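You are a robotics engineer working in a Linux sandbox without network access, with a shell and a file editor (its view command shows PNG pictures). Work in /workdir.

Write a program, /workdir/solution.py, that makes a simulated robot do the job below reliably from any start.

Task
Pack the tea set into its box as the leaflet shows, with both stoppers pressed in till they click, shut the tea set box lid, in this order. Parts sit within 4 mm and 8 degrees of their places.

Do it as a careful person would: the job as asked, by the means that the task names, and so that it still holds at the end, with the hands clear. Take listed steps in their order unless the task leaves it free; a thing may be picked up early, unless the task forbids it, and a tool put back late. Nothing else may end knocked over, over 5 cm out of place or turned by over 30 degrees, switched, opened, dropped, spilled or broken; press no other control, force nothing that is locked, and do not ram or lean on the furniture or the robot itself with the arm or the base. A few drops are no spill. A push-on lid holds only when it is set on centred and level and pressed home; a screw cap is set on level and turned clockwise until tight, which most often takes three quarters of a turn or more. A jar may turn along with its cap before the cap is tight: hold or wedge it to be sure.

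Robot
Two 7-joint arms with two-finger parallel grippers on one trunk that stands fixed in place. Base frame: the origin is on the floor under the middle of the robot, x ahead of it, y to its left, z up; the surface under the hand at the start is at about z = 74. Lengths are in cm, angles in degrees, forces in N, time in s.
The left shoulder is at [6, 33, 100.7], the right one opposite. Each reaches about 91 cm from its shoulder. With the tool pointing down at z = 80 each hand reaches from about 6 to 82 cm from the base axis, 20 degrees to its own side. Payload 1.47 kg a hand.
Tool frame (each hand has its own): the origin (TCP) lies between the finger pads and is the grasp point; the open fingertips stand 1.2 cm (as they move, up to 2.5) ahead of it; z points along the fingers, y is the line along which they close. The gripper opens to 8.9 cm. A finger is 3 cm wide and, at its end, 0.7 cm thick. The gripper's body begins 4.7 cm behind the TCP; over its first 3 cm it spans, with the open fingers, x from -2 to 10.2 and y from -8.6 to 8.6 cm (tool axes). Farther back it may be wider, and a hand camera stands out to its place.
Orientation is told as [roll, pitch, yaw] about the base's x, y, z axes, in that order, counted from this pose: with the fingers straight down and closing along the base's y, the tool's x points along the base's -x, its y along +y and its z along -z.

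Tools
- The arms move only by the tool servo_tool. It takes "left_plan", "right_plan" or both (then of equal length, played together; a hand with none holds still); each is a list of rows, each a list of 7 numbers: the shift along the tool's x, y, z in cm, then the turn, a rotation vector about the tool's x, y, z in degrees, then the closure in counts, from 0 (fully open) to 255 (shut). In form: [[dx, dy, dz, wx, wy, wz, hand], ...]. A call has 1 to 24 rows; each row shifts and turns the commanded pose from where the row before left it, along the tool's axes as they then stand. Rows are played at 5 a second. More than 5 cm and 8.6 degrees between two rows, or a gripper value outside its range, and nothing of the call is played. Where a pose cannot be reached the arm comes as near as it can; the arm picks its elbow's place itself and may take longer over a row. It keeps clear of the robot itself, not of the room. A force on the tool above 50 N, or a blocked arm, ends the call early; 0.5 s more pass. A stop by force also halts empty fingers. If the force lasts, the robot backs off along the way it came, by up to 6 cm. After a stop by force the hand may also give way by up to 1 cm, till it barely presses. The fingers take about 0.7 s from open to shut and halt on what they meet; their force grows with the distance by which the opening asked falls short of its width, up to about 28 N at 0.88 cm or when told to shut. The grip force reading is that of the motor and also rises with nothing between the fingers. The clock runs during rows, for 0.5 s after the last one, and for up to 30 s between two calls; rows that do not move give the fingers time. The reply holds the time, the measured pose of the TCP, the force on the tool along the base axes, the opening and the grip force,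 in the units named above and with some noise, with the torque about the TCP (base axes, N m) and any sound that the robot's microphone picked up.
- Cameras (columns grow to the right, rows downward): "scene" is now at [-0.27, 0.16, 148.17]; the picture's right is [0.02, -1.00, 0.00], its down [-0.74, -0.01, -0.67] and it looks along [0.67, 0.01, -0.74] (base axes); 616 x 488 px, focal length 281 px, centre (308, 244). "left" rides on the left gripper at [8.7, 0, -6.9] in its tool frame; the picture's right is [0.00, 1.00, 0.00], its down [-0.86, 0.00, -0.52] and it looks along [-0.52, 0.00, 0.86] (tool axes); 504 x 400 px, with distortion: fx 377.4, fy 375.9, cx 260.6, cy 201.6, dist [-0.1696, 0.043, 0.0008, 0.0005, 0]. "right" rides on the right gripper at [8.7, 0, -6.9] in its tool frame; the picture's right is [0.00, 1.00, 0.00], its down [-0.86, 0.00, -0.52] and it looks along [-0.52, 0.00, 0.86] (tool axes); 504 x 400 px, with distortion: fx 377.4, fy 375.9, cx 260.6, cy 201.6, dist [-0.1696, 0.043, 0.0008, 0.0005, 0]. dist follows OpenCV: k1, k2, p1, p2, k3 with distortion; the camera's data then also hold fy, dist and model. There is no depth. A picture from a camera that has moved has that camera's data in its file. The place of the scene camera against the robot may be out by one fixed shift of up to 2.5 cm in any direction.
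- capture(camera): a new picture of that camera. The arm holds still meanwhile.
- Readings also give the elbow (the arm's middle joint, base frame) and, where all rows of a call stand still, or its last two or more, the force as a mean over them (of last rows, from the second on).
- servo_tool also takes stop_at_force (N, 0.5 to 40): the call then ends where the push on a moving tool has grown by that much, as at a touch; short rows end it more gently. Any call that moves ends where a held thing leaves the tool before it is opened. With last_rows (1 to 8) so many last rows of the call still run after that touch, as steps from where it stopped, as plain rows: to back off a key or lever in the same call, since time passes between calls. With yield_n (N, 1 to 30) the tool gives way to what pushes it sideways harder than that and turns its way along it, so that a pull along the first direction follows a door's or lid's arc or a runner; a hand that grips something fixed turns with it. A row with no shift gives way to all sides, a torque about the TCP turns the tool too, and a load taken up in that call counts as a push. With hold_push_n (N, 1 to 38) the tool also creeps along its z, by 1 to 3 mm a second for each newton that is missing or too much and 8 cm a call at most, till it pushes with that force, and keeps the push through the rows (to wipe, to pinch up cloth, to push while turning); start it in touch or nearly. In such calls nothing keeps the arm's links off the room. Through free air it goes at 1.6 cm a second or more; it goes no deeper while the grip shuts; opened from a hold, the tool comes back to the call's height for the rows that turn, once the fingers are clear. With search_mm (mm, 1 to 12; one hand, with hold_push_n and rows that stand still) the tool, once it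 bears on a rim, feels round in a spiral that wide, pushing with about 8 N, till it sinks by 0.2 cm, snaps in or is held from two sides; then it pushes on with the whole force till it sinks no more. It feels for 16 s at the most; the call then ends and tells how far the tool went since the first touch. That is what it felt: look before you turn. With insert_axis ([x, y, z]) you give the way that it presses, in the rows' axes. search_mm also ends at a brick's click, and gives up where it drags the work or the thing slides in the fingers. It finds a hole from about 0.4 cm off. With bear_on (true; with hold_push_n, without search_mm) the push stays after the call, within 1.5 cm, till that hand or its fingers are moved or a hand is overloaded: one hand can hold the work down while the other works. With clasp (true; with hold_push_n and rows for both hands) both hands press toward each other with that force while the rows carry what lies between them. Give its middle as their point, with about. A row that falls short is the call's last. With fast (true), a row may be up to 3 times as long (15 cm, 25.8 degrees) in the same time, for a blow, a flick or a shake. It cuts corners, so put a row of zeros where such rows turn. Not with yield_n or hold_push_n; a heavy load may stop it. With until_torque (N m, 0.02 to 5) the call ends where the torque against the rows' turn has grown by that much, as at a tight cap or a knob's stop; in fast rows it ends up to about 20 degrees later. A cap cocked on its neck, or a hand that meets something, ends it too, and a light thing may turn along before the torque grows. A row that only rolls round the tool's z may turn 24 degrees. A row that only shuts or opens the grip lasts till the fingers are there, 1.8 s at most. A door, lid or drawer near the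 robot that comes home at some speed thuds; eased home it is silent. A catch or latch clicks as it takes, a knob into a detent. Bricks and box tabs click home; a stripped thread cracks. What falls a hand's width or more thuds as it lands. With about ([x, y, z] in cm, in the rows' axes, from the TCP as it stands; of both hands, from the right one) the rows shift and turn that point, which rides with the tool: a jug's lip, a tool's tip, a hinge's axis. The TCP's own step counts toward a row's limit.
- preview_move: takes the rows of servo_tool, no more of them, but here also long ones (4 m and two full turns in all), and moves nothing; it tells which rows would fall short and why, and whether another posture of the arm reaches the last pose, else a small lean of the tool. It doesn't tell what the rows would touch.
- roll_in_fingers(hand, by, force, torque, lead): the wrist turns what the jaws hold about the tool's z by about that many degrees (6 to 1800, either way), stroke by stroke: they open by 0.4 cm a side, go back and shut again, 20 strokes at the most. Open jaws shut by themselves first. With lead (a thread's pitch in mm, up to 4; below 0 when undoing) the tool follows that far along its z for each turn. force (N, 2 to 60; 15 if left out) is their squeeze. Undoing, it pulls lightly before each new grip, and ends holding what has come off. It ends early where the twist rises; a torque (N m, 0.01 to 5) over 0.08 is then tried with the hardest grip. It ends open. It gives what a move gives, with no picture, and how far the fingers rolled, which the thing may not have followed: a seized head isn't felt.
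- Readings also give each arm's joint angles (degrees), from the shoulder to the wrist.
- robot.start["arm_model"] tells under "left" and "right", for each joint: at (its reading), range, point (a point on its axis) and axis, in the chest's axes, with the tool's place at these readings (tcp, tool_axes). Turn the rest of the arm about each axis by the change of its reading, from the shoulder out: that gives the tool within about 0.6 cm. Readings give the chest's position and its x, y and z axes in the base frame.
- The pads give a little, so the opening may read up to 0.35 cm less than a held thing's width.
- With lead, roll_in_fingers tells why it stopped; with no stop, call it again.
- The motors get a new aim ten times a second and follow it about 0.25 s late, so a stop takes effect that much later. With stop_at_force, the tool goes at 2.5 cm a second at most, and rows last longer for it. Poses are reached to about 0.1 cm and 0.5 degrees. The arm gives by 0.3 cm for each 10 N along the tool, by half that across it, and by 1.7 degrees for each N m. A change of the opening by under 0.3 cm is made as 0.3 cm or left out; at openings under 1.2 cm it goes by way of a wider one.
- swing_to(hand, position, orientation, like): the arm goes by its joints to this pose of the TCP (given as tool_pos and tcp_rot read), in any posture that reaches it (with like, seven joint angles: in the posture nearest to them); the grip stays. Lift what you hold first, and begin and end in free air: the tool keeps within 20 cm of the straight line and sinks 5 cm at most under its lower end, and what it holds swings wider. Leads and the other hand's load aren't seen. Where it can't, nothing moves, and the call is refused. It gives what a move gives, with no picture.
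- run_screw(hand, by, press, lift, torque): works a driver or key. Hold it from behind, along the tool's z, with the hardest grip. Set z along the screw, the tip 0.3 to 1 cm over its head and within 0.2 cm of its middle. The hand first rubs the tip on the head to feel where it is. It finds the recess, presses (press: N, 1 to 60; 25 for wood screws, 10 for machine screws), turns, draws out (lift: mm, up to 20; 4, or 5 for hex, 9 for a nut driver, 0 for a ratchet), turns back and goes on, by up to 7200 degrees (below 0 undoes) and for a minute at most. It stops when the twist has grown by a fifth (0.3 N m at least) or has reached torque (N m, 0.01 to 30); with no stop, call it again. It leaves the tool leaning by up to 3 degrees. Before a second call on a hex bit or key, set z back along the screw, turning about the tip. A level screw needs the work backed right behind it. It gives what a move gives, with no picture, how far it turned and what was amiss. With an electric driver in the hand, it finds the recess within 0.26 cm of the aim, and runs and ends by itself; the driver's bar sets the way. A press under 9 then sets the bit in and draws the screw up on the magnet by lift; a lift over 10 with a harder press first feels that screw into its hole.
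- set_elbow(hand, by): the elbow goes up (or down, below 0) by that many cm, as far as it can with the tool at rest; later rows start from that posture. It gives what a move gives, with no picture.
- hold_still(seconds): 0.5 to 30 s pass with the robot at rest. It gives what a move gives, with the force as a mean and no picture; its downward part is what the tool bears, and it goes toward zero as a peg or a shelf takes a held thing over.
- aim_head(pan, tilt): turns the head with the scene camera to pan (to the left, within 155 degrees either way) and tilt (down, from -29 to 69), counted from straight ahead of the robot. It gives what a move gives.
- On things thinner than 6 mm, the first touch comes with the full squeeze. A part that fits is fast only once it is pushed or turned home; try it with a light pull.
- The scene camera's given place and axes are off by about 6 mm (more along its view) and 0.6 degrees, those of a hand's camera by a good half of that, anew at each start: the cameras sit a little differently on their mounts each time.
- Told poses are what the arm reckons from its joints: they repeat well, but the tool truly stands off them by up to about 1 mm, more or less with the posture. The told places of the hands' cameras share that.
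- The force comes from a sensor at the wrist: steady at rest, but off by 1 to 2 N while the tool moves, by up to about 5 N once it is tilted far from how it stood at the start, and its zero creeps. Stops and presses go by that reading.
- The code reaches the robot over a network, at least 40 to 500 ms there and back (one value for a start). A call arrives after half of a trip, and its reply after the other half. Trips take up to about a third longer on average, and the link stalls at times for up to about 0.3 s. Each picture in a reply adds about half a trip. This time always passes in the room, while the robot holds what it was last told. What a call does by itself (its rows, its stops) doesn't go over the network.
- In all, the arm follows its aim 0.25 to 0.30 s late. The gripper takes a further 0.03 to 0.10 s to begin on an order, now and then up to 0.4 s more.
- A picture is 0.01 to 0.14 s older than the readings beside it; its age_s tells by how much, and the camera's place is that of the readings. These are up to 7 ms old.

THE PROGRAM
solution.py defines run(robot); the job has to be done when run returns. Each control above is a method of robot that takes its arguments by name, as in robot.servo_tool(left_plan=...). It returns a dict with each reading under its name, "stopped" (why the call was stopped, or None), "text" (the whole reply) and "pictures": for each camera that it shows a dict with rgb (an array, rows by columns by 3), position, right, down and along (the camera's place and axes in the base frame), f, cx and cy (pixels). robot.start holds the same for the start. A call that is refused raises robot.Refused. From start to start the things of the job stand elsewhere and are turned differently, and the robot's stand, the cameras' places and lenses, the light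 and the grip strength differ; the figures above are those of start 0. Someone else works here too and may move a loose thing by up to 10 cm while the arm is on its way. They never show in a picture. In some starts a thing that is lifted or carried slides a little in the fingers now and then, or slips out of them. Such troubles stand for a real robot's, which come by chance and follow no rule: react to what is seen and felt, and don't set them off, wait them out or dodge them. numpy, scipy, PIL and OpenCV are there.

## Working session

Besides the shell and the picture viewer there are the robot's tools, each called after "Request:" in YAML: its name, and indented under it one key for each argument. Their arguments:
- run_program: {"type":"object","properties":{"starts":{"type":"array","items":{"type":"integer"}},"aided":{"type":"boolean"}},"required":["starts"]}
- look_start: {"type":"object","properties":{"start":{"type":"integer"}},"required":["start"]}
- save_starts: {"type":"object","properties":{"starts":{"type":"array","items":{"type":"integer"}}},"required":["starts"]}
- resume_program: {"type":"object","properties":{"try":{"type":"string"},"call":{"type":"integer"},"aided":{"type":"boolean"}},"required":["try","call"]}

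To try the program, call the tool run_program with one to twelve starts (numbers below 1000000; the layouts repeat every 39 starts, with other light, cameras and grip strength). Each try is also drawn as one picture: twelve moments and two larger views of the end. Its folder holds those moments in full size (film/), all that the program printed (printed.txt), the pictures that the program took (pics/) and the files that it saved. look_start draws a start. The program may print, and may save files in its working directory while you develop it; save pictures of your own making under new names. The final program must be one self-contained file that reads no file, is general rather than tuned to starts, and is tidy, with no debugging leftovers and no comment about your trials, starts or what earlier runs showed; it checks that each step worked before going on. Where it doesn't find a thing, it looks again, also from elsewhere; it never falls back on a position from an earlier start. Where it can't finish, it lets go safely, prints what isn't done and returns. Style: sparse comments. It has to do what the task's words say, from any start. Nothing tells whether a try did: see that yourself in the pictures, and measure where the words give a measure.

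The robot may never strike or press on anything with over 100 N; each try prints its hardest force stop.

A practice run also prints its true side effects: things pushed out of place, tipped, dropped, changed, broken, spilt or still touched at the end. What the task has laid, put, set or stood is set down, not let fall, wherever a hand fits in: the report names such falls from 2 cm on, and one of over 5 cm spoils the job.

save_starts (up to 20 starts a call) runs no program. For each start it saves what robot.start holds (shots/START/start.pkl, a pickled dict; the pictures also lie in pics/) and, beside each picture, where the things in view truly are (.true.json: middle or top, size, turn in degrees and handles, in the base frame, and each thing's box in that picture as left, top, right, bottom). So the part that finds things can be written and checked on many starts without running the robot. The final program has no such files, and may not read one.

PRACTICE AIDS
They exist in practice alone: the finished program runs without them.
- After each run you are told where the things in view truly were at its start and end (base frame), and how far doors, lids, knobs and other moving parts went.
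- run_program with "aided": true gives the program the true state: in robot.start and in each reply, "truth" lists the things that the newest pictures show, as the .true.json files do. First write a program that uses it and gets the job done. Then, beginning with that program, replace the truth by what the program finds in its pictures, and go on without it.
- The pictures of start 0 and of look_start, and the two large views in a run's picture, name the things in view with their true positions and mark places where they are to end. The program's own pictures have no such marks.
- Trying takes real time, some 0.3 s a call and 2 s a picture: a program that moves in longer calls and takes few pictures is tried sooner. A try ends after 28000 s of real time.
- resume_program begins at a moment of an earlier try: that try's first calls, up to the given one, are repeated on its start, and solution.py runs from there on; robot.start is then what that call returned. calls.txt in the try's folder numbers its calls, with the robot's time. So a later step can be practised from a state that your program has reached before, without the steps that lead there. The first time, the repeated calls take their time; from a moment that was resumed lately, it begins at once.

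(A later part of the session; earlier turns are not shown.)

```bash
cd /workdir; cat src/g_job.py | sed -n 1,360p
```

```text
# ---------------------------------------------------------------- the job

RESETTINGS = 2      # how often a part that does not sit well is put in anew
YIELDING = 0.03     # cm by which the hand gives way to the lid for each N


class Packer:
    def __init__(self, robot):
        self.robot, self.world = robot, World()
        self.arms = [Arm(robot, side) for side in SIDES]
        self.planner = Planner(self.world, self.arms)
        self.head_error, self.tries, self.resettings = np.zeros(3), Counter(), Counter()
        self.origins = {}       # for each arm, the part that it took last and how
        self.lowering = []      # the moves that have lowered the lid
        self.leading = None     # the move of the hand that took the lid last
        self.recent = []        # the views since a part was last taken
        self.examined = []      # (kind, place) where a fallen part was looked for
        self.fell = {}          # where a part of each kind has last left the hand by itself

    def free_arms(self):
        return [arm for arm in self.arms if arm not in self.planner.holds]

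    # Moving and looking

    def go(self, arm, goal, opening=None):
        opening = arm.opening if opening is None else opening
        arm.grip(min(opening, arm.opening))
        for posture in self.planner.route(arm, goal):
            stopped = arm.swing(posture)
            if stopped or norm(arm.pose[:3, 3] - posture[1][:3, 3]) > 1.5:
                raise Mishap(f'the {arm.side} hand did not arrive: {stopped}')
        arm.grip(opening)

    def park(self, arm):
        if arm not in self.planner.holds and norm(arm.state[:3] - arm.home[:3]) > 3:
            self.go(arm, arm.home)

    def travel(self, arm, goal, opening=None):
        for other in set(self.arms) - {arm}:
            self.park(other)
        self.go(arm, goal, opening)

    def look(self, arm):
        view = arm.look()
        view.solids = self.world.solids()
        for holder, balls in self.planner.holds.items():
            if holder is not arm:
                view.cover_balls(balls[:, :3], balls[:, 3] - 1.5)
        self.recent = self.recent[-40:] + [view]
        return view

    def viewpoints(self, arm, targets, distance):
        """Free states, at random, from which the hand's camera looks at the targets."""
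        random = self.planner.random
        states = np.c_[np.zeros((len(targets), 3)), random.uniform(-180, 180, len(targets)),
                       random.choice([0, 15, 31, 31, 45, 60, 75], len(targets))]
        camera = tool_frame(states) @ CAMERA
        states = arm.chain.unwound(shifted(states, targets - distance * camera[:, :3, 2] - camera[:, :3, 3]))
        states = states[(states[:, 2] > TABLE + 11) & (np.abs(states[:, 3] - arm.chain.azimuth(states)) < 150)]
        return states[self.planner.room(arm, states, OPEN, least=3) > 3] if len(states) else states

    def imagine(self, arm, state):
        return arm.wide_view.but(pose=tool_frame(state) @ CAMERA, solids=self.world.solids())

    def look_from_head(self):
        picture = self.robot.capture(camera='scene')['pictures']['scene']
        scene = View(picture, np.median(View(picture).tone[..., :2], (0, 1)))
        scene.pose = frame(self.head_error) @ scene.told
        return scene

    def spot_box(self):
        """Find the open box with the head's camera, which is turned if it has to be."""
        for aim in (None, (0, 45), (25, 45), (-25, 45), (0, 30)):
            if aim:
                self.robot.aim_head(pan=aim[0], tilt=aim[1])
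            scene = self.look_from_head()
            box, _, match = find_box(scene)
            if match > 0.75:
                return scene, box
        raise Mishap('the open box was not found')

    def prepare(self):
        for arm in self.arms[::-1]:
            arm.swing(arm.posture_at(arm.home))
            arm.wide_view = arm.look()
        scene, box = self.spot_box()
        self.world.box = box
        self.world.furnish(scene)
        views = []
        for arm in self.arms:
            views += self.calibrate(arm)
            self.head_error = self.world.box[:3, 3] - box[:3, 3]
            scene.pose = frame(self.head_error) @ scene.told
            self.world.furnish(scene)
        for view in views:
            view.solids = self.world.solids()
            self.world.note(view)

    def calibrate(self, arm):
        """Look at the box from several sides, to find both it and how the camera sits on the hand."""
        world, views, boxes, headings = self.world, [], [], []
        for distance in (36, 21, 33, 21, 30, 36):
            targets = apply(world.box, self.planner.random.uniform((-9, -8, FOAM), (9, 3, FOAM), (400, 3)))
            edges = apply(world.box, BOX_EDGES[::8, 0])

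            def merit(state):
                new = min((abs(wrap(state[3] - other)) for other in headings), default=0)
                return np.sqrt(self.imagine(arm, state).shows(edges).mean()) * (60 + new) - 0.3 * abs(state[4] - 20)

            state = max(self.viewpoints(arm, targets, distance), key=merit, default=None)
            if state is None:
                continue
            self.travel(arm, state, OPEN)
            view = self.look(arm)
            view.solids = view.solids[1:]
            box, agree = find_pockets(view, world.box, 1.2 if views else 4.5)
            if agree > 0.4:
                world.box = box
                views.append(view)
                boxes.append(box)
                headings.append(state[3])
            if len(views) == 4:
                break
        if len(views) < 2:
            raise Mishap(f'the {arm.side} camera could not make out the box')
        arm.eye, world.box = fit_mount(views, boxes)
        around = apply(world.box, outline(rectangle(-23, 23, -16, 11, 0), 1, True)[:, 0])
        tints = np.vstack([view.sample(view.project(around[view.shows(around)]))[:, :2] for view in views])
        arm.balance = np.nanmedian(tints, 0)
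        for view in views:
            view.tone[..., :2] -= arm.balance
        return views

    def survey(self, enough, passes=1):
        """Look over the table till enough() holds or nothing is left to see."""
        world = self.world
        for _ in range(20):
            doubtful = [part.at for part in world.loose() if not part.sure and world.missing()[part.kind]]
            wanted = np.vstack([world.cells[(world.seen < passes) & world.on_table(world.cells, 2)][::3], *doubtful * 60])
            if enough() or not len(wanted):
                break
            options = []
            for arm in self.free_arms():
                targets = self.planner.random.choice(wanted, 450)
                for state in self.viewpoints(arm, targets, 35 if passes == 1 else 27)[:90]:
                    effort = 150 + norm((state - arm.state) * [1, 1, 1, 0.2, 0.4]) + 0.7 * abs(state[4] - 31)
                    gain = world.in_view(self.imagine(arm, state), wanted).sum()
                    options.append((gain / effort, arm, state))
            merit, arm, state = max(options, key=lambda option: option[0], default=(0, None, None))
            if merit == 0:
                break
            self.travel(arm, state, OPEN)
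            world.note(self.look(arm))
        return enough()

    def close_up(self, point, distance=22, besides=()):
        """A picture of a place from near by: from above, or from another side than these views."""
        def effort(arm, state):
            along = (tool_frame(state) @ CAMERA)[:3, 2]
            askew = max((100 * along @ view.pose[:3, 2] for view in besides), default=0.5 * abs(state[4] - 31))
            return norm((state - arm.state) * [1, 1, 1, 0.2, 0.4]) + 4 * askew

        for farther in (0, 5, 10, 17):
            options = [(arm, state) for arm in self.free_arms()
                       for state in self.viewpoints(arm, np.tile(point, (300, 1)), distance + farther)
                       if self.world.in_view(self.imagine(arm, state), point[None])[0]]
            if options:
                arm, state = min(options, key=lambda option: effort(*option))
                self.travel(arm, state, OPEN)
                return self.look(arm)
        raise Mishap('no hand can get a close look')

    def refit_box(self, view, load=None):
        world, covered = self.world, view.covered.copy()
        for part in world.parts + [load] * bool(load):
            view.paint(apply(part.pose, part.kind.hull), covered, grow=3)
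        view = view.but(covered=covered, solids=view.solids[1:])
        if view.shows(apply(world.box, BOX_EDGES[:, 0])).sum() > 30:
            box, agree = follow_box(view, world.box)
            if agree > 0.5:
                world.set_box(box)
                world.checked = False
            elif agree < 0.35 and not world.checked:
                world.in_doubt = True
                raise Mishap('the box is not where it was')

    def check_box(self):
        """See from the head where the box stands and at which angle its lid rests."""
        world = self.world
        for arm in self.arms:
            self.park(arm)
        box, world.angle, match = find_box(self.look_from_head(), world.box)
        if match > 0.8 and norm(twist(inverse(world.box) @ box) * [1, 1, 0, 0, 0, 0.3]) > 1:
            world.set_box(box)
        world.in_doubt, world.checked = False, True

    # Taking and putting

    def reach_for(self, part, target):
        """Bring a hand over the part and look at it from there. Gives the way to move it."""
        for looks in range(4):
            way = self.planner.way(part, target, self.free_arms())
            if way is None:
                raise Mishap(f'no grip for the {part.kind.name}')
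            hover = shifted(way.take, UP * HOVER)
            if looks and norm((way.arm.state - hover) * [1, 1, 1, 0.06, 0.06]) < 1.5:
                break
            self.travel(way.arm, hover, part.gape)
            if looks < 3:
                self.inspect(self.look(way.arm), part)
        return way

    def inspect(self, view, part):
        kind = part.kind
        if not self.world.on_table(part.at):
            self.measure(view, part, 0.02)
            return
        sightings = judge(view, [(other, part.pose) for other in KINDS if other.colour == kind.colour])
        if sightings:
            part.weight = 0
            self.world.update(part, view, sightings)
        if not any(one.kind is kind and one.score > 0.35 for one in sightings):
            self.world.forget(part, 14)
            self.world.note(view)
        if part.kind is not kind or part not in self.world.parts:
            raise Mishap(f'the {kind.name} is not where it was seen')

    def take(self, part, way):
        arm, kind, world = way.arm, part.kind, self.world
        arm.align(shifted(way.take, UP * 3))
        if arm.line(way.take, 0.5, stop_at_force=6) and arm.state[2] > way.take[2] + 0.3:
            self.give_way(arm, way.take, f'the fingers met something at the {kind.name}')
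        arm.grip(part.width - SQUEEZE)
        width = float(arm.read('opening'))
        if not part.width - 0.6 < width < part.width + 0.5:
            if world.on_table(part.at):
                world.mirages += [(kind, part.at)] * (width < arm.opening + 0.2)
                world.forget(part, 14)
            arm.grip(part.gape)
            self.give_way(arm, way.take, f'the fingers missed the {kind.name}')
        tool = arm.pose
        across = (part.at - tool[:3, 3]) @ tool[:3, 1] * tool[:3, 1]
        turn = wrap(arm.state[3] - yaw_of(part.pose), 180) if kind is SCOOP else 0
        arm.load = Part(kind, inverse(tool) @ frame(-across) @ part.pose @ frame(turn=turn))
        world.parts.remove(part)
        self.origins[arm], self.recent = (part, way), []
        if stopped := arm.line(shifted(way.take, UP * HOVER), 1.0):
            raise Mishap(f'lifting the {kind.name} was stopped: {stopped}')

    def give_way(self, arm, state, reason):
        self.planner.setbacks.append((arm, state))
        arm.line(shifted(arm.state, UP * (state[2] + HOVER - arm.state[2])))
        raise Mishap(reason)

    def sight_load(self, arm, jolted):
        """Measure how the held part sits in the fingers. Gives the picture and the part's pose."""
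        view, tool, load = self.look(arm), arm.pose, arm.load
        kind, width = load.kind, float(arm.read('opening'))
        if not arm.holds_load():
            raise Mishap(f'the {kind.name} slipped out of the fingers')
        tip = tip_ahead(width)
        fingers = [cuboid(tool, (-1.55, 1.55), y, (tip - 5, tip + 0.05))
                   for y in ((width / 2, width / 2 + 1.3), (-width / 2 - 1.3, -width / 2))]
        close, pose = view.but(covered=0 * view.covered, solids=fingers), tool @ load.pose
        pads, turn = frame(apply(pose, UP * kind.contact), arm.state[3]), bool(kind.period)
        rough = fit_part(close, kind, pose, (0.5, 0.1, 0.5, 1, 5, 0), (1.0, 0.5, 0.2), False, pads)[0]
        firm, slid = (fit_part(close, kind, start, (0.08, 0.05, 0.05, 0.3, 1 + 2 * jolted, 2 * turn), (0.25, 0.15, 0.1), True, pads)
                      for start in (pose, rough))
        pose, agree = slid if slid[1] > firm[1] + 0.15 else firm
        if agree > 0.4:
            load.pose = inverse(tool) @ pose
        return view, Part(kind, tool @ load.pose)

    def aim(self, arm, target, heading):
        """The state at which the held part stands upright at the target."""
        held, period = arm.load.pose, arm.load.kind.period
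        state = np.array([0, 0, 0, heading, upright_tilt(held)])
        if period:
            state[3] += wrap(yaw_of(target) - yaw_of(tool_frame(state) @ held), period)
        return shifted(state, target[:3, 3] - (tool_frame(state) @ held)[:3, 3])

    def put(self, way, seat):
        """Lower the held part into its seat, feeling past any rim that it meets."""
        arm, world, kind = way.arm, self.world, seat.kind
        arm.sounds, nudge = '', np.zeros(3)
        for attempt in range(5):
            self.refit_box(*self.sight_load(arm, attempt > 0))
            target = world.seat_pose(seat)
            if seat.host:
                host = next(part for part in world.parts if part.kind is seat.host)
                target[:2, 3] = apply(host.pose, seat.at)[:2]
            goal = shifted(self.aim(arm, target, way.put[3]), nudge)
            goal[2] = max(goal[2], way.put[2] + way.short - (0.1 if way.short else 1))
            depth = 1.0 if seat.host else FOAM - seat.at[2]
            if stopped := arm.align(shifted(goal, UP * (depth + 0.5 - way.short))):
                raise Mishap(f'lowering the {kind.name} was stopped: {stopped}')
            margin = 0.45 if kind in STOPPERS or way.short else 0.2
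            away = self.feel_down(arm, shifted(goal, UP * margin), apply(target, UP * depth))
            if away is not None:
                nudge += 0.16 * away
            elif self.press_home(arm, goal):
                part = Part(kind, target, seat=seat)
                self.release(arm, part)
                return part
            arm.line(shifted(goal, UP * HOVER), 1.0)
        self.give_way(arm, goal, f'the {kind.name} does not go into its place')

    def feel_down(self, arm, goal, mouth):
        """Go down to the goal. If the load bears on a rim on the way, gives the way off that rim."""
        free = arm.wrench(mouth)
        if arm.line(goal, 0.25, stop_at_force=3.5):
            arm.line(shifted(arm.state, -0.25 * UP))
        force, torque = arm.wrench(mouth) - free
        if arm.state[2] < goal[2] + 0.2 and force[2] < 1 + 0.7 * norm(force[:2]):
            return None
        away = force * [1, 1, 0] + np.cross(torque, UP) / arm.load.kind.extent
        return away / max(norm(away), 0.3)

    def press_home(self, arm, goal):
        if arm.load.kind not in STOPPERS:
            arm.line(goal, 0.25, stop_at_force=2)
            return True
        for force in (13, 19, 25):
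            if 'snap' not in arm.sounds:
                arm.line(shifted(goal, -UP * force / 8), 0.15, stop_at_force=force)
        return 'snap' in arm.sounds

    def release(self, arm, part):
        self.world.parts.append(part)
        arm.let_go()

    def measure(self, view, part, rise):
        """Fit a part that is in the box. Gives the share of its edges that agree."""
        kind = part.kind
        self.refit_box(view)
        view = view.but(solids=view.solids + [cuboid(self.world.box, (-HALF_X, HALF_X), (-HALF_Y, HALF_Y), (0, FOAM))])
        part.pose, agree = fit_part(view, kind, part.pose, (0.3, 0.3, rise, 2, 2, 4 * (kind is SCOOP)), (0.5, 0.25, 0.12))
        if len(kind.marks) and kind is not POT_LID:
            turned, clarity = turn_of(view, kind, part.pose)
            part.pose = turned if clarity > 0.15 else part.pose
        return agree

    def sits_well(self, view, part):
        """Whether a packed part is as the leaflet shows."""
        agree = self.measure(view, part, 0.12)
        off = inverse(self.world.seat_pose(part.seat)) @ part.pose
        return (agree > 0.4 and norm(off[:3, 3]) < 0.4 and lean_of(off) < (1.5 if part.kind is SCOOP else 5)
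                and abs(wrap(yaw_of(off), part.kind.period or 1)) < 6)

    def carry(self, way):
        try:
            self.go(way.arm, shifted(way.put, UP * HOVER))
        except Mishap:
            if way.arm.holds_load():
                self.planner.setbacks.append((way.arm, way.put))
            raise

    def pack(self, part, seat):
```

```bash
cd /workdir; cat src/g_job.py | sed -n 360,700p
```

```text
    def pack(self, part, seat):
        way = self.reach_for(part, self.world.seat_pose(seat))
        self.take(part, way)
        self.carry(way)
        part = self.put(way, seat)
        if not self.sits_well(self.look(way.arm), part) and part.kind not in STOPPERS:
            part.seat, part.trust, part.pose[2, 3] = None, 1.0, self.world.seat_pose(seat)[2, 3]
            raise Mishap(f'the {part.kind.name} does not sit well')

    def stage(self, part, seat):
        """Move the part to a place on the table from which it can be packed."""
        if way := self.planner.righting(part, self.free_arms()):
            self.travel(way.arm, shifted(way.take, UP * HOVER), part.gape)
        elif (target := self.planner.staging(part, self.free_arms(), seat)) is not None:
            way = self.reach_for(part, target)
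        else:
            return self.tow(part)
        self.take(part, way)
        self.carry(way)
        self.set_down(way.arm, part, way.put)
        return True

    def make_room(self, wanted):
        """Move away a part that stands close by."""
        near = [part for part in self.world.loose() if part is not wanted and part.sure and self.seat_for(part)
                and norm(part.at - wanted.at) < wanted.kind.extent + 9]
        return any(self.stage(part, self.seat_for(part)) for part in sorted(near, key=lambda part: norm(part.at - wanted.at)))

    def tow(self, part):
        """Pull and turn a scoop that cannot be gripped as it lies."""
        planner, world, arms = self.planner, self.world, self.free_arms()
        if not planner.towing(part, arms):
            return False
        world.note(self.close_up(part.at))
        for _ in range(4):
            part = next(iter(world.loose(SCOOP)), None)
            if not (plan := part and planner.taking_cost(part, arms) == np.inf and planner.towing(part, arms)):
                break
            arm, states = plan
            self.travel(arm, states[0], 0)
            on_top = arm.line(states[1], 0.4, stop_at_force=2)
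            lift = arm.state[2] - states[1, 2] - 0.35 if on_top else 0
            if arm.follow(tool_frame(shifted(states[1:], UP * lift)), stop_at_force=12):
                planner.setbacks.append((arm, states[1]))
            arm.line(shifted(arm.state, UP * 3))
            world.forget(part, 14)
            world.note(self.close_up(part.at))
        return True

    def set_down(self, arm, part, goal):
        arm.line(shifted(goal, UP * 1.5), 1.0)
        arm.line(goal, 0.25, stop_at_force=3)
        pose = arm.pose @ arm.load.pose
        if part.toppled:
            arm.let_go()
            return self.seek(arm, replace(part, pose=pose))
        part.pose = frame([*pose[:2, 3], TABLE], yaw_of(pose) if part.kind.period else 0)
        part.weight = part.turn_weight = 0
        part.trust = 1.0
        self.release(arm, part)
        self.world.note(self.look(arm))

    # The lid

    def sight_lid(self, arm):
        view = self.look(arm)
        self.refit_box(view)
        if self.planner.holds:
            self.world.angle = follow_lid(view, self.world.box, self.world.angle)

    def take_lid(self, move):
        arm, world, handle, move.shy = move.arm, self.world, move.handle, 0
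        self.travel(arm, backed_off(move.state(world.box, world.angle), HOVER), handle.gape)
        self.sight_lid(arm)
        if self.planner.holds and abs(world.angle - move.angles[0]) > 2:
            self.lead_lid(self.leading, move.angles[0])
            self.sight_lid(arm)
        state = move.state(world.box, world.angle)
        arm.align(backed_off(state, 2.5))
        move.idle = arm.read('wrist_force')
        if arm.line(state, 0.5, stop_at_force=3):
            move.shy = min(norm((arm.state - state)[:3]) + 0.2, 0.7)
            arm.line(move.state(world.box, world.angle), 0.5, stop_at_force=3)
        if norm((arm.state - state)[:3]) < 0.9:
            arm.grip(max(handle.width - 0.6, 0.1))
        self.check_lid(move, 'the fingers missed the lid')
        self.planner.holds[arm], self.leading = arm.balls(arm.posture), move

    def check_lid(self, move, reason, failed=False):
        if failed or abs(move.arm.read('opening') - move.handle.width) > 0.2:
            self.planner.setbacks.append((move.arm, move.arm.state))
            self.let_lid_go(move.arm)
            self.world.in_doubt = not self.planner.holds
            raise Mishap(reason)

    def let_lid_go(self, arm):
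        arm.grip(min(arm.opening + 2.2, OPEN))
        self.planner.holds.pop(arm, None)
        self.lowering = self.lowering if self.planner.holds else []
        arm.line(backed_off(arm.state, HOVER), 1.0)

    def lead_lid(self, move, end):
        """Turn the held lid to this angle. The box is light, so the hand yields to any pull in the lid's plane."""
        world, arm = self.world, move.arm

        def axes(angle):
            return lid_frame(world.box, angle)[:3, :3]

        give = (arm.state - move.state(world.box, world.angle))[:3] @ axes(world.angle)
        angles = np.linspace(world.angle, end, 2 + int(abs(end - world.angle) / 4))[1:]
        for stretch in np.array_split(angles, (len(angles) + 1) // 2):
            stopped = arm.follow(tool_frame([shifted(move.state(world.box, a), axes(a) @ give) for a in stretch]))
            world.angle = stretch[-1]
            self.check_lid(move, 'the lid got away from the hand', stopped)
            pull = (arm.read('wrist_force') - move.idle) @ axes(world.angle)
            give += np.clip(YIELDING * pull, -0.3, 0.3) * [1, 1, 0]
        self.planner.holds[arm] = arm.balls(arm.posture)

    def swing_lid(self, move):
        """Take the lid through the move; the hand keeps hold of it unless it ends open or shut."""
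        world, arm, end = self.world, move.arm, move.angles[-1]
        for other in set(self.arms) - {arm}:
            if other in self.planner.holds:
                self.let_lid_go(other)
            self.park(other)
        self.lead_lid(move, np.clip(end, 4, LID_OPEN - 2))
        if end == 0:
            aside = (arm.state - move.state(world.box, world.angle))[:3] * [1, 1, 0]
            arm.follow(tool_frame([shifted(move.state(world.box, a), aside) for a in np.linspace(3.6, -0.8, 16)]), stop_at_force=7)
            self.check_lid(move, 'something keeps the lid from shutting', arm.state[2] > move.state(world.box, 2.8)[2])
        world.angle = end
        if end in (0, LID_OPEN):
            self.let_lid_go(arm)

    def lower_lid(self, moves):
        for move in moves:
            self.take_lid(move)
            self.lowering.append(move)
            self.swing_lid(move)

    def raise_lid(self):
        """Play backward the moves that have lowered the lid."""
        while self.lowering:
            move = self.lowering[-1].reversed()
            if move.arm not in self.planner.holds:
                self.take_lid(move)
            self.swing_lid(move)
            self.lowering = self.lowering[:-1]

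    @contextmanager
    def lid_lowered(self, moves):
        self.lower_lid(moves)
        yield
        self.raise_lid()

    def seat_for(self, part):
        return next((seat for seat in self.world.empty_seats() if seat.kind is part.kind), None)

    def clear_behind_lid(self, wanted):
        """Lower the lid and fetch what stands behind it."""
        planner, world = self.planner, self.world
        blocked = [part for part in world.loose() if part is wanted
                   or (part.sure and self.seat_for(part) and planner.taking_cost(part, self.arms) == np.inf)]
        options = []
        for moves, angle, holds in planner.lowerings():
            with planner.supposing(angle, holds):
                costs = {part: planner.taking_cost(part, self.free_arms()) for part in blocked}
                if (planner.staging(wanted, self.free_arms(), self.seat_for(wanted)) is not None
                        or planner.towing(wanted, self.free_arms()) or planner.righting(wanted, self.free_arms())):
                    effort = sum(min(cost, 5) for cost in costs.values()) + sum(move.cost + 2 for move in moves)
                    options.append((effort, moves, costs))
        if options:
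            _, moves, costs = min(options, key=lambda option: option[0])
            with self.lid_lowered(moves):
                for part in sorted(blocked, key=costs.get):
                    if part in world.parts and self.stage(part, self.seat_for(part)) and part not in world.parts:
                        for towed in world.loose(SCOOP):
                            self.stage(towed, self.seat_for(towed))
        return bool(options)

    def bring_lid_to(self, angle):
        self.raise_lid()
        if self.world.in_doubt:
            self.check_box()
        if self.world.angle != angle:
            moves = self.planner.lid_moves(self.arms, 0)
            if not moves:
                raise Mishap('no grip on the lid')
            if angle:
                self.lowering = moves
                self.raise_lid()
            else:
                self.lower_lid(moves)
            self.check_box()
            if self.world.angle != angle:
                raise Mishap('the lid did not stay where it was led')

    # The whole

    def find(self, kind):
        """Loose parts of this kind; looks for them if none is known."""
        world = self.world

        def known():
            return any(part.sure for part in world.loose(kind))

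        if not self.survey(known) and not self.survey(known, 2):
            lowest = {tuple(holds): moves for moves, _, holds in list(self.planner.lowerings())[::-1]}
            for moves in sorted(lowest.values(), key=len):
                if not known() and world.hidden_by_lid():
                    with self.lid_lowered(moves):
                        self.survey(known, 2)
        if not known() and not self.examine(kind, self.fell.get(kind, world.box[:3, 3])):
            world.seen[:] = 0
            self.survey(known)
        return [part for part in world.loose(kind) if part.sure] or world.loose(kind)

    def fill(self, seat):
        parts = self.find(seat.kind)
        if not parts:
            self.tries[seat] += 2
            raise Mishap(f'no {seat.kind.name} was found')
        if inside := [part for part in parts if not self.world.on_table(part.at)]:
            parts = inside
            self.resettings[seat] += 1
            if self.resettings[seat] > RESETTINGS and not parts[0].toppled:
                parts[0].seat = seat
                return
        ways = {part: way for part in parts if (way := self.planner.way(part, self.world.seat_pose(seat), self.arms))}
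        if ways:
            self.pack(min(ways, key=lambda part: ways[part].cost), seat)
        elif not any(self.stage(part, seat) or self.clear_behind_lid(part) or self.make_room(part) for part in parts):
            self.survey(lambda: False)
            raise Mishap(f'the {seat.kind.name} cannot be reached')

    def recover(self, arm):
        """Empty the hand: set its part back where it was taken, or look for one that has slipped out."""
        if arm.load is None:
            return
        part, way = self.origins[arm]
        if arm.holds_load():
            with suppress(Mishap):
                self.go(arm, shifted(way.take, UP * HOVER))
                return self.set_down(arm, part, way.take)
        if arm.holds_load():
            arm.line(shifted(arm.state, UP * (way.take[2] - arm.state[2])), 0.5, stop_at_force=3)
            return self.release(arm, replace(part, pose=arm.pose @ arm.load.pose))
        lost, arm.load = replace(part, pose=arm.pose @ arm.load.pose), None
        self.seek(arm, lost)

    def seek(self, arm, lost):
        """See where and how a part has come to rest that was last known in this hand."""
        world, self.fell[lost.kind], self.recent, self.examined = self.world, lost.at, [], []
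        world.forget(lost, 20)
        arm.line(shifted(arm.state, UP * 5))
        self.close_up(np.array([*lost.at[:2], TABLE + FOAM]), 30)
        self.examine(lost.kind, lost.at)

    def examine(self, kind, near):
        """Look from several sides at what could be a fallen part. Gives whether it was found."""
        world = self.world
        points = np.reshape(world.strays(self.recent, kind), (-1, 3))
        for _ in range(4):
            for other, tried in self.examined:
                points = points[(norm(points - tried) > 3) | (other is not kind)]
            if not len(points):
                break
            sightings = (norm(points[:, None] - points) < 2.5).sum(1)
            point, views = points[(norm(points - near) / 12 - np.log(sightings)).argmin()], []
            self.examined.append((kind, point))
            with suppress(Mishap):
                for _ in range(3):
                    views.append(self.close_up(point + 2 * UP, 21, views))
            pose, match = any_way_up(views, kind, point, world.on_table(point)) if views else (None, 0)
            if match > 0.33:
                part = Part(kind, pose, {kind: 1e3}, 1.0)
                world.parts = [other for other in world.parts if other.seat or not within(other.at, [part])] + [part]
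                world.note(views[0])
                return True
        return False

    def attempt(self, step, *arguments):
        """Whether the step went through. If not, the hands are emptied."""
        try:
            step(*arguments)
        except Exception as mishap:
            print(f'Setback: {mishap}')
            for arm in self.arms:
                with suppress(Exception):
                    self.recover(arm)
            return False
        return True

    def work(self):
        world, tries = self.world, self.tries
        if not any(self.attempt(self.prepare) for _ in range(2)):
            return
        self.attempt(self.survey, lambda: not world.missing())
        for limit in (6, 10):
            while seat := next((seat for seat in world.empty_seats() if tries[seat] < limit and world.ready_for(seat)), None):
                tries[seat] += 1
                if self.attempt(self.bring_lid_to, LID_OPEN):
                    self.attempt(self.fill, seat)
        for _ in range(0 if world.empty_seats() else 5):
            self.attempt(self.bring_lid_to, 0)

    def finish(self):
        """Let go of everything, take the hands away and tell what is not done."""
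        for arm in self.arms:
            self.attempt(self.recover, arm)
        self.attempt(self.raise_lid)
        for arm in self.arms:
            if arm in self.planner.holds:
                self.attempt(self.let_lid_go, arm)
            self.attempt(self.park, arm)
        undone = [f'the {seat.kind.name} is not packed' for seat in self.world.empty_seats()]
        undone += [f'the {seat.kind.name} may not sit right' for seat, count in self.resettings.items() if count > RESETTINGS]
        undone += ['the lid is not shut'] * bool(self.world.angle or self.world.in_doubt)
        print('Not done: ' + '; '.join(undone) if undone else 'The tea set is packed and the lid is shut.')


def run(robot):
    packer = Packer(robot)
    try:
        packer.work()
    finally:
        packer.finish()
```

```bash
cd /workdir; cat src/e_world.py; cat dev/d4.py; cat dev/pics.py; cat dev/ed.py
```

```text
# ---------------------------------------------------------------- what is known of the table

def within(point, parts):
    return any(norm((point - top)[:2]) < r + 0.7 for part in parts for top, r in part.columns())


class World:
    SHAPE = (100, 150)
    CORNER = np.array([15, -75])

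    def __init__(self):
        self.box, self.angle, self.parts = frame(), LID_OPEN, []
        self.standing, self.room = [], []
        self.in_doubt, self.checked = False, False      # whether the head has to look at the box, or just has
        self.mirages = []       # (kind, place) where the fingers found nothing
        self.cells = grid(*map(np.arange, self.SHAPE), [TABLE]) + [*self.CORNER, 0]
        self.seen = np.zeros(len(self.cells))
        self.bare = np.zeros(len(self.cells), bool)
        self.clutter = np.full(self.SHAPE, 99.0)

    def furnish(self, scene):
        self.front, self.left = find_table(scene, self.box)
        back = self.front + TABLE_DEPTH
        self.leaflet = find_leaflet(scene, self.box, back)
        # The strip beyond the leaflet, where other leaflets stand, is kept clear as well.
        along = (-22, 90) if self.leaflet[1, 3] < self.box[1, 3] else (-90, 22)
        self.standing = [cuboid(self.leaflet @ frame(LEAFLET[0] * [0, 1, 0], (-30, 0, 0)), along, (-0.7, 20), (0, 31.5))]
        self.room = [cuboid(frame(), (self.front, back), (-150, self.left), (0, TABLE)),
                     cuboid(frame(), (back - 1, 200), (-200, 200), (0, 250))]

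    def solids(self):
        return box_solids(self.box, self.angle) + self.standing

    def on_table(self, points, margin=0.0):
        """Whether points lie on the open table, off the box and the leaflet."""
        local, behind = apply(inverse(self.box), points), apply(inverse(self.leaflet), points)
        return ((points[..., 0] > self.front + margin) & (points[..., 0] < self.front + TABLE_DEPTH - 4)
                & (points[..., 1] < self.left - margin) & (points[..., 1] > self.box[1, 3] - 62)
                & ((np.abs(local[..., 0]) > HALF_X + margin) | (np.abs(local[..., 1]) > HALF_Y + margin))
                & ((np.abs(behind[..., 0]) > 21) | (behind[..., 1] < -9 - margin)))

    def hidden_by_lid(self):
        """Whether there is table behind the lid that no picture has shown well."""
        x, y, _ = apply(inverse(self.box), self.cells[(self.seen < 1) & self.on_table(self.cells, 2)]).T
        return np.count_nonzero((np.abs(x) < HALF_X) & (y > 0) & (y < HALF_Y + 22)) > 6

    def in_box(self, point):
        return bool((np.abs(apply(inverse(self.box), point)[:2]) < [HALF_X, HALF_Y]).all())

    def loose(self, kind=None):
        return [part for part in self.parts if part.seat is None and kind in (None, part.kind)]

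    def filling(self, seat):
        return next((part for part in self.parts if part.seat is seat), None)

    def empty_seats(self):
        return [seat for seat in SEATS if not self.filling(seat)]

    def ready_for(self, seat):
        return all(empty.kind is not seat.host for empty in self.empty_seats())

    def missing(self):
        return Counter(seat.kind for seat in SEATS) - Counter(part.kind for part in self.parts if part.sure)

    def seat_pose(self, seat):
        host = next((s for s in SEATS if s.kind is seat.host), None)
        return (self.seat_pose(host) if host else self.box) @ frame(seat.at)

    def set_box(self, box):
        for part in self.parts:
            if part.seat:
                part.pose = box @ inverse(self.box) @ part.pose
        self.box = box

    def gaps(self, centres, radii, others, ignore=None):
        """For each set of balls, its least distance from anything in the room."""
        rim = [cuboid(self.box, x, y, (0, RIM)) for x, y in (
            ((-HALF_X, HALF_X), (-HALF_Y, 0.4 - HALF_Y)), ((-HALF_X, 0.4 - HALF_X), (-HALF_Y, HALF_Y)),
            ((HALF_X - 0.4, HALF_X), (-HALF_Y, HALF_Y)))]
        foam = cuboid(self.box, (-HALF_X, HALF_X), (-HALF_Y, HALF_Y), (0, FOAM))
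        gap = np.full(centres.shape[:-1], np.inf)
        for planes in self.solids()[1:] + self.room + rim + [foam]:
            d = np.maximum(centres @ planes[:, :3].T - planes[:, 3], 0)
            gap = np.minimum(gap, np.einsum('...i,...i', d, d))
        gap = np.sqrt(gap)
        low = centres[..., 2] - radii < TABLE + 15
        points = centres[low]
        index = np.clip((points[:, :2] - self.CORNER).round().astype(int), 0, np.subtract(self.SHAPE, 1))
        near = np.hypot(self.clutter[tuple(index.T)], np.maximum(points[:, 2] - TABLE - 4.6, 0))
        for part in self.parts:
            for top, r in part.columns() if part is not ignore else ():
                d = points - top
                near = np.minimum(near, np.hypot(np.maximum(np.hypot(d[:, 0], d[:, 1]) - r, 0), np.maximum(d[:, 2], 0)))
        gap[low] = np.minimum(gap[low], near)
        lower, upper = centres.min((0, 1)), centres.max((0, 1))
        for ball in others[norm(others[:, :3] - np.clip(others[:, :3], lower, upper)) < others[:, 3] + 10]:
            d = centres - ball[:3]
            gap = np.minimum(gap, np.sqrt(np.einsum('...i,...i', d, d)) - ball[3])
        return (gap - radii).min(-1)

    def in_view(self, view, cells):
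        """Whether a part at each of these places would show well."""
        shown = view.depth(cells) < 48
        for offset in circle(2.2, 1.5, 4):
            shown[shown] = view.shows(cells[shown] + offset)
        return shown

    def note(self, view):
        """Enter what a picture shows: the parts on the table, and where it is bare."""
        guesses = [(kind, pose) for kind, pose in blobs(view) if self.on_table(pose[:3, 3]) and view.depth(pose[:3, 3]) < 50]
        expected = [part for part in self.loose()
                    if self.on_table(part.at) and not part.toppled and self.in_view(view, part.at[None])[0]]
        sightings = [one for one in judge(view, guesses + [(part.kind, part.pose) for part in expected])
                     if self.on_table(one.pose[:3, 3], 0.5)
                     and not within(one.pose[:3, 3], [part for part in self.parts if part.toppled])
                     and all(kind is not one.kind or norm(at - one.pose[:3, 3]) > 1.5 for kind, at in self.mirages)]
        found = []
        for group in detect(view, sightings):
            best = group[0]
            part = min((p for p in self.loose() if p not in found), key=lambda p: norm(p.at - best.pose[:3, 3]), default=None)
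            if part is None or norm(part.at - best.pose[:3, 3]) > 2.5:
                if (best.shown < 0.85 and best.score < 0.7) or (best.score < 0.6 and not self.missing()[best.kind]):
                    continue
                part = Part(best.kind, best.pose)
                self.parts.append(part)
            self.update(part, view, group)
            found.append(part)
        self.seen += self.in_view(view, self.cells)
        for part in expected:
            if part not in found:
                part.trust -= 0.25
                gone = view.scale(part.at) > 0.4 * part.weight and likeness(view, part.kind, part.pose)[0] < 0.12
                if gone or part.trust < 0:
                    self.forget(part, 14 if part.sure else 0)
        self.bare |= view.shows(self.cells) & (norm(view.sample(view.project(self.cells))[:, :2]) < 0.09)
        for part in self.loose():
            for top, r in part.columns():
                self.bare |= norm((self.cells - top)[:, :2]) < r + 1.5 + 0.5 * (top[2] - TABLE)
        taken = ndimage.binary_opening((self.on_table(self.cells, 1.5) & ~self.bare).reshape(self.SHAPE), np.ones((3, 3)))
        taken[0, 0] = True
        self.clutter = np.maximum(ndimage.distance_transform_edt(~taken) - 1, 0)

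    def update(self, part, view, sightings):
        weight = max(one.shown for one in sightings)**2 * float(view.scale(part.at))
        for one in sightings:
            part.votes[one.kind] = part.votes.get(one.kind, 0) + one.score * weight**2
        kind = max(part.votes, key=part.votes.get)
        pose, score = next(((one.pose, one.score) for one in sightings if one.kind is kind), (None, 0))
        if pose is None:
            part.trust -= 0.25
            return
        if kind is not part.kind or norm(pose[:3, 3] - part.at) > 1.0:
            part.kind, part.trust, part.weight, part.turn_weight = kind, 0, 0, 0
        part.trust = min(part.trust + score - 0.3, 1.5)
        if weight > 0.8 * part.weight:
            part.pose, part.weight = frame(pose[:3, 3], yaw_of(pose if kind is SCOOP else part.pose)), weight
        if len(kind.marks):
            turned, clarity = turn_of(view, kind, pose)
            if clarity * weight > part.turn_weight:
                part.pose, part.turn_weight = frame(part.at, yaw_of(turned)), clarity * weight

    def strays(self, views, kind):
        """Places where the pictures show the colour of this kind, but no known part."""
        points = [pose[:3, 3] for view in views for floor, there in ((TABLE, self.on_table), (TABLE + FOAM, self.in_box))
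                  for other, pose in blobs(view, floor)
                  if other.colour == kind.colour and there(pose[:3, 3]) and view.depth(pose[:3, 3]) < 50]
        return [point for point in points if not within(point, [part for part in self.parts if part.sure])]

    def forget(self, part, radius):
        """The part is not where it was: the table around has to be looked at again."""
        if part in self.parts:
            self.parts.remove(part)
        self.seen[norm((self.cells - part.at)[:, :2]) < radius] = 0

    def free_spots(self, part):
        """Places on the table with room for the part, the roomiest and nearest first."""
        free = self.bare & self.on_table(self.cells, 1) & (self.seen >= 1)
        for other in self.parts:
            for top, r in other.columns() if other is not part else ():
                free &= norm((self.cells - top)[:, :2]) > r
        local = apply(inverse(self.box), self.cells)
        free &= (np.abs(local[:, 0]) > HALF_X + 3) | (local[:, 1] < -HALF_Y - 3) | (local[:, 1] > 30)
        room = ndimage.distance_transform_edt(free.reshape(self.SHAPE)).ravel() - part.kind.extent
        cost = 0.25 * np.maximum(self.cells[:, 0] - 55, 0) + 0.03 * norm(self.cells - part.at) - np.minimum(room, 4)
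        spots = []
        for i in np.flatnonzero(room > 1.5)[np.argsort(cost[room > 1.5])]:
            if len(spots) < 14 and all(norm(self.cells[i] - spot) > 9 for spot in spots):
                spots.append(self.cells[i])
        return spots
from pics import *
P=pics('045_start50');at=np.array([70.8,-25.9,74])
ims=[]
for i,p in enumerate(P[:70]):
    if p['side']=='scene': continue
    v=mkview(p);v.solids=box_solids(p['box'],p['angle'])
    if v.shows(at[None]+UP*3)[0] and v.depth(at)<50 and i>=8:
        g=[(k,T) for k,T in blobs(v) if norm(T[:3,3]-at)<5]
        s=judge(v,g); s2=judge(v,[(PITCHER,frame(at,-101))])
        print(i,p['who'][-3:-2],'%.0f'%v.depth(at),[(o.kind.name,round(o.score,2),round(o.shown,2),(o.pose[:2,3]-at[:2]).round(1).tolist()) for o in s],'| true',[(round(o.score,2)) for o in s2],'| known',[(k,T[:2,3].round(1).tolist()) for k,T,_ in p['parts'] if norm(T[:3,3]-at)<5])
        x,y=v.project(at+UP*2.5).astype(int);im=cv2.copyMakeBorder(p['pic']['rgb'],90,90,90,90,0)[y:y+180,x:x+180,::-1].copy()[::-1,::-1].copy();cv2.putText(im,str(i),(3,15),0,0.5,(0,0,255),1);ims.append(im)
sheet(ims[:14],7)
from load import *
import pickle,glob
def pics(run):
    P=pickle.load(open(glob.glob(f"/workdir/runs/{run}"+("" if "start" in run else "*")+f"/pics.pkl")[0],'rb'))
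    for p in P: p['pic']['rgb']=cv2.imdecode(p['pic']['rgb'],1)
    return P
def mkview(p,eye=None):
    v=View(p['pic'],p['balance'] if p['balance'] is not None else (0,0))
    if p['side']!='scene':
        v.mount(p['eye'] if eye is None else eye); b=finger_balls(p['opening']); v.cover_balls(apply(p['tool'],b[:,:3]),b[:,3]+0.4)
    return v
class Canvas:
    def __init__(s,p,k=2): s.k=k; s.im=cv2.resize(p['pic']['rgb'][...,::-1],None,fx=k,fy=k,interpolation=cv2.INTER_CUBIC)
    def dots(s,px,c,r=1):
        for x in np.reshape(px,(-1,2)):
            if np.isfinite(x).all() and abs(x).max()<3000: cv2.circle(s.im,tuple((((x+0.5)*s.k-0.5)*16).round().astype(int).tolist()),int(r*16),c,-1,cv2.LINE_AA,4)
    def out(s,t=''):
        im=np.ascontiguousarray(s.im[::-1,::-1]); cv2.putText(im,str(t),(5,20),0,0.6,(0,0,255),2); return im
def sheet(ims,cols,f='/workdir/dev/v.png'):
    ims=list(ims)
    while len(ims)%cols: ims.append(np.zeros_like(ims[0]))
    cv2.imwrite(f,np.vstack([np.hstack(ims[i:i+cols]) for i in range(0,len(ims),cols)]))
def sub(f,a,b,n=1):
    f='/workdir/'+f; s=open(f).read(); assert s.count(a)>=1,(f,a); open(f,'w').write(s.replace(a,b,n))
def cut(f,a,b,new):
    f='/workdir/'+f; s=open(f).read(); i=s.index(a); j=s.index(b,i+1) if b else len(s); open(f,'w').write(s[:i]+new+s[j:])
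A,B,C,D,E,F,G,T='src/a_models.py src/b_arm.py src/c_vision.py src/d_scene.py src/e_world.py src/f_plan.py src/g_job.py dev/trace.py'.split()
```

```bash
cd /workdir/dev; sed -n 1,140p ../src/a_models.py; cat > d5.py <<'EOF'
from pics import *
P=pics('045_start50');at=np.array([70.8,-25.9,74])
def signs_of(view, kind, pose):
    edges = silhouette(view, kind, pose)
    pixels, normals = on_screen(view, edges, pose)
    shown = view.shows(apply(pose, edges[:, 0]))
    if shown.sum() < 12: return None
    pixels, normals, scale = pixels[shown], normals[shown], float(view.scale(pose[:3, 3]))
    def crisp(pixels, normals): return crispness(view, pixels, normals, max(1.5, 0.08 * scale)).mean()
    def around(*distances): return np.nan_to_num(view.sample(pixels[:, None] + normals[:, None] * np.c_[list(distances)] * scale), nan=4.0)
    inside, outside = around(-0.2, -0.4, -0.6), around(max(0.3, 3.5 / scale))
    table = np.percentile(around(1.0, 1.5)[..., 2], 65)
    heart = view.sample(view.project(apply(pose, circle(*kind.heart[:2], 16))))
    runs_on = coloured(outside, kind.colour, inside[..., 2].mean() + 0.4 if kind.colour == 'black' else table)
    sharp = crisp(pixels, normals)
    signs = np.array([sharp, crisp(*on_screen(view, kind.inner, pose)) if kind.rings else sharp, coloured(inside, kind.colour, table).mean(), 1 - runs_on.mean(), (norm(outside[..., :2]) < 0.1).mean(), coloured(heart, kind.heart[2], table).mean()])
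    return signs.round(2), np.median(inside,(0,1)).round(3), np.median(outside,(0,1)).round(3), np.median(heart,0).round(3), round(table,2)
if __name__=='__main__':
  for i,p in enumerate(P[:70]):
    if p['side']=='scene': continue
    v=mkview(p);v.solids=box_solids(p['box'],p['angle'])
    if v.shows(at[None]+UP*3)[0] and v.depth(at)<50 and i>=8:
        kind=PITCHER;pose=frame(at,-101)
        pose = search(v, np.r_[silhouette(v, kind, pose, 32), kind.inner[::2]], pose, 1.3, 0.16,(0,))
        pose2, agree = fit_part(v, kind, pose, (1, 1, 0, 0, 0, 0 if kind.round else 10), (0.3, 0.2, 0.15))
        print(i,p['side'],np.round(p['balance'],3),'%.0f'%v.depth(at),(pose2[:2,3]-at[:2]).round(2),'agree %.2f'%agree,'like %.2f'%likeness(v,kind,pose2)[0],signs_of(v,kind,pose2))
EOF
./py d5.py
```

```text
"""Pack the tea set into its box as the leaflet shows, then shut the lid.

Units are cm, degrees and N. A tool state is (x, y, z, heading, tilt): the TCP, the compass
direction of the hand's camera side, and how far the fingers swing up toward that side.
"""
import copy
import itertools
from collections import Counter
from contextlib import contextmanager, suppress
from dataclasses import dataclass, field, replace

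import cv2
import numpy as np
from scipy import ndimage
from scipy.optimize import minimize
from scipy.sparse.csgraph import dijkstra
from scipy.spatial.transform import Rotation

TABLE, TABLE_DEPTH = 74.0, 70.0
UP = np.array([0.0, 0.0, 1.0])
DOWN = np.diag([-1.0, 1.0, -1.0])
SIDES = {'left': 1, 'right': -1}
OPEN, HOVER = 8.88, 4.0
SQUEEZE, LEEWAY = 1.0, 1.2      # by how much the fingers shut past a part's width, and open beyond it


class Mishap(Exception):
    """A step did not work out."""


# ---------------------------------------------------------------- geometry

def sin(a):
    return np.sin(np.radians(a))


def cos(a):
    return np.cos(np.radians(a))


def wrap(a, period=360):
    return (a + period / 2) % period - period / 2


def bearing(v):
    return np.degrees(np.arctan2(v[..., 1], v[..., 0]))


def norm(v):
    return np.linalg.norm(v, axis=-1)


def grid(*axes):
    return np.stack(np.meshgrid(*axes, indexing='ij'), -1).reshape(-1, len(axes)).astype(float)


def frame(position=(0, 0, 0), turn=(0, 0, 0)):
    """4x4 transform from a position and a rotation vector, or a turn about z."""
    T = np.eye(4)
    T[:3, 3] = position
    T[:3, :3] = cv2.Rodrigues(np.radians(UP * turn if np.isscalar(turn) else np.array(turn, float)))[0]
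    return T


def apply(T, points):
    return np.asarray(points, float) @ np.swapaxes(T[..., :3, :3], -1, -2) + (
        T[:3, 3] if T.ndim == 2 else T[:, None, :3, 3])


def inverse(T):
    return np.linalg.inv(T)


def twist(T):
    return np.r_[T[:3, 3], Rotation.from_matrix(T[:3, :3]).as_rotvec(degrees=True)]


def yaw_of(T):
    return float(bearing(T[:2, 0]))


def lean_of(T):
    return float(np.degrees(np.arccos(np.clip(T[2, 2], -1, 1))))


def tool_frame(state):
    state = np.asarray(state, float)
    ch, sh, ct, st = cos(state[..., 3]), sin(state[..., 3]), cos(state[..., 4]), sin(state[..., 4])
    T = np.zeros(state.shape[:-1] + (4, 4))
    T[..., :3, 0] = np.stack([ch * ct, sh * ct, st], -1)
    T[..., :3, 1] = np.stack([sh, -ch, 0 * sh], -1)
    T[..., :3, 2] = np.stack([ch * st, sh * st, -ct], -1)
    T[..., :3, 3] = state[..., :3]
    T[..., 3, 3] = 1
    return T


def shifted(state, by):
    out = np.array(state, float)
    out[..., :3] += by
    return out


def backed_off(state, distance):
    return shifted(state, -distance * tool_frame(state)[..., :3, 2])


def between(a, b, step, turn):
    """States after a up to b, no farther apart than step and turn."""
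    d = np.subtract(b, a)
    n = int(np.ceil(max(norm(d[:3]) / step, norm(d[3:]) / turn, 1e-6)))
    return a + np.arange(1, n + 1)[:, None] / n * d


def circle(r, z, n=32, centre=(0, 0)):
    a = np.arange(n) * 360 / n
    return np.c_[centre[0] + r * cos(a), centre[1] + r * sin(a), np.full(n, z)]


def outline(corners, step=None, closed=True):
    """Edge samples (point, tangent) along a polygon whose inside lies to its left."""
    corners = np.array(corners, float)
    if step is None:
        tangent = np.roll(corners, -1, 0) - np.roll(corners, 1, 0) if closed else np.gradient(corners, axis=0)
        return np.stack([corners, tangent / norm(tangent)[:, None]], 1)
    ends = zip(corners, np.roll(corners, -1, 0) if closed else corners[1:])
    return np.array([(a + (b - a) * (i + 0.5) / n, (b - a) / norm(b - a)) for a, b in ends
                     for n in [int(np.ceil(norm(b - a) / step))] for i in range(n)])


def rectangle(x0, x1, y0, y1, z):
    return np.array([(x0, y0, z), (x1, y0, z), (x1, y1, z), (x0, y1, z)], float)


def cuboid(T, x, y, z):
    """A convex solid as six planes (normal, offset)."""
    normals = np.r_[T[:3, :3].T, -T[:3, :3].T]
    return np.c_[normals, normals @ T[:3, 3] + [x[1], y[1], z[1], -x[0], -y[0], -z[0]]]


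11 right [-0.12  0.05] 39 [-0.06  0.02] agree 0.62 like 0.32 (array([1.  , 1.  , 0.04, 1.  , 0.02, 1.  ]), array([ 0.33, -0.03,  4.71], dtype=float32), array([ 0.14, -0.08,  4.78], dtype=float32), array([ 0.43, -0.01,  4.27], dtype=float32), np.float32(4.99))
17 right [-0.12  0.05] 36 [ 0.08 -0.04] agree 0.66 like 0.28 (array([0.99, 0.98, 0.  , 1.  , 0.  , 1.  ]), array([ 0.34, -0.03,  4.93], dtype=float32), array([ 0.14, -0.09,  4.78], dtype=float32), array([ 0.41, -0.02,  4.59], dtype=float32), np.float32(4.98))
18 right [-0.12  0.05] 35 [-0.03 -0.04] agree 0.68 like 0.28 (array([0.99, 1.  , 0.  , 1.  , 0.  , 1.  ]), array([ 0.33, -0.03,  4.9 ], dtype=float32), array([ 0.14, -0.09,  4.74], dtype=float32), array([ 0.41, -0.01,  4.56], dtype=float32), np.float32(4.96))
22 right [-0.12  0.05] 35 [0.13 0.  ] agree 0.78 like 0.28 (array([0.92, 0.97, 0.02, 1.  , 0.02, 0.88]), array([ 0.34, -0.03,  4.88], dtype=float32), array([ 0.14, -0.09,  4.63], dtype=float32), array([ 0.41, -0.02,  4.51], dtype=float32), np.float32(4.92))
24 right [-0.12  0.05] 35 [ 0.02 -0.05] agree 0.73 like 0.30 (array([0.99, 0.99, 0.04, 1.  , 0.  , 1.  ]), array([ 0.34, -0.02,  4.89], dtype=float32), array([ 0.14, -0.09,  4.71], dtype=float32), array([ 0.41, -0.02,  4.58], dtype=float32), np.float32(4.92))
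25 right [-0.12  0.05] 35 [0.1  0.03] agree 0.78 like 0.30 (array([0.98, 0.97, 0.03, 1.  , 0.02, 0.88]), array([ 0.34, -0.03,  4.89], dtype=float32), array([ 0.14, -0.09,  4.68], dtype=float32), array([ 0.41, -0.02,  4.51], dtype=float32), np.float32(4.97))
26 right [-0.12  0.05] 35 [ 0.07 -0.02] agree 0.79 like 0.28 (array([0.98, 0.99, 0.  , 1.  , 0.  , 1.  ]), array([ 0.34, -0.02,  4.85], dtype=float32), array([ 0.14, -0.08,  4.68], dtype=float32), array([ 0.41, -0.02,  4.55], dtype=float32), np.float32(4.87))
27 right [-0.12  0.05] 35 [ 0.06 -0.  ] agree 0.95 like 0.18 (array([0.97, 0.41, 0.  , 1.  , 0.  , 0.31]), array([ 0.31, -0.04,  4.9 ], dtype=float32), array([ 0.14, -0.09,  4.7 ], dtype=float32), array([nan, nan, nan], dtype=float32), np.float32(5.01))
38 right [-0.12  0.05] 28 [-0.07 -0.  ] agree 0.67 like 0.34 (array([0.91, 0.69, 0.44, 1.  , 0.  , 0.56]), array([ 0.27, -0.  ,  4.69], dtype=float32), array([ 0.13, -0.06,  4.28], dtype=float32), array([nan, nan, nan], dtype=float32), np.float32(4.85))
41 right [-0.12  0.05] 28 [-0.08 -0.  ] agree 0.76 like 0.40 (array([0.99, 0.84, 0.43, 1.  , 0.  , 0.75]), array([ 0.25, -0.  ,  4.82], dtype=float32), array([ 0.13, -0.06,  4.35], dtype=float32), array([ 0.37, -0.02,  4.18], dtype=float32), np.float32(4.92))
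42 right [-0.12  0.05] 36 [-0.08 -0.01] agree 0.69 like 0.41 (array([0.98, 1.  , 0.31, 1.  , 0.  , 0.94]), array([ 0.33, -0.01,  4.9 ], dtype=float32), array([ 0.14, -0.09,  5.17], dtype=float32), array([ 0.35, -0.01,  4.28], dtype=float32), np.float32(5.23))
59 right [-0.12  0.05] 31 [-0.07 -0.01] agree 0.75 like 0.44 (array([0.95, 0.68, 0.57, 1.  , 0.  , 1.  ]), array([0.26, 0.01, 4.47], dtype=float32), array([ 0.14, -0.08,  4.83], dtype=float32), array([0.41, 0.01, 3.95], dtype=float32), np.float32(4.93))
68 right [-0.12  0.05] 24 [-0.04 -0.02] agree 0.72 like 0.47 (array([0.97, 1.  , 0.57, 1.  , 0.  , 1.  ]), array([0.35, 0.01, 4.64], dtype=float32), array([ 0.13, -0.08,  4.47], dtype=float32), array([0.32, 0.01, 3.89], dtype=float32), np.float32(4.78))
69 right [-0.12  0.05] 24 [-0.02  0.04] agree 0.80 like 0.47 (array([1.  , 0.94, 0.51, 1.  , 0.  , 1.  ]), array([0.29, 0.01, 4.42], dtype=float32), array([ 0.14, -0.08,  4.76], dtype=float32), array([0.43, 0.03, 3.89], dtype=float32), np.float32(4.9))
```

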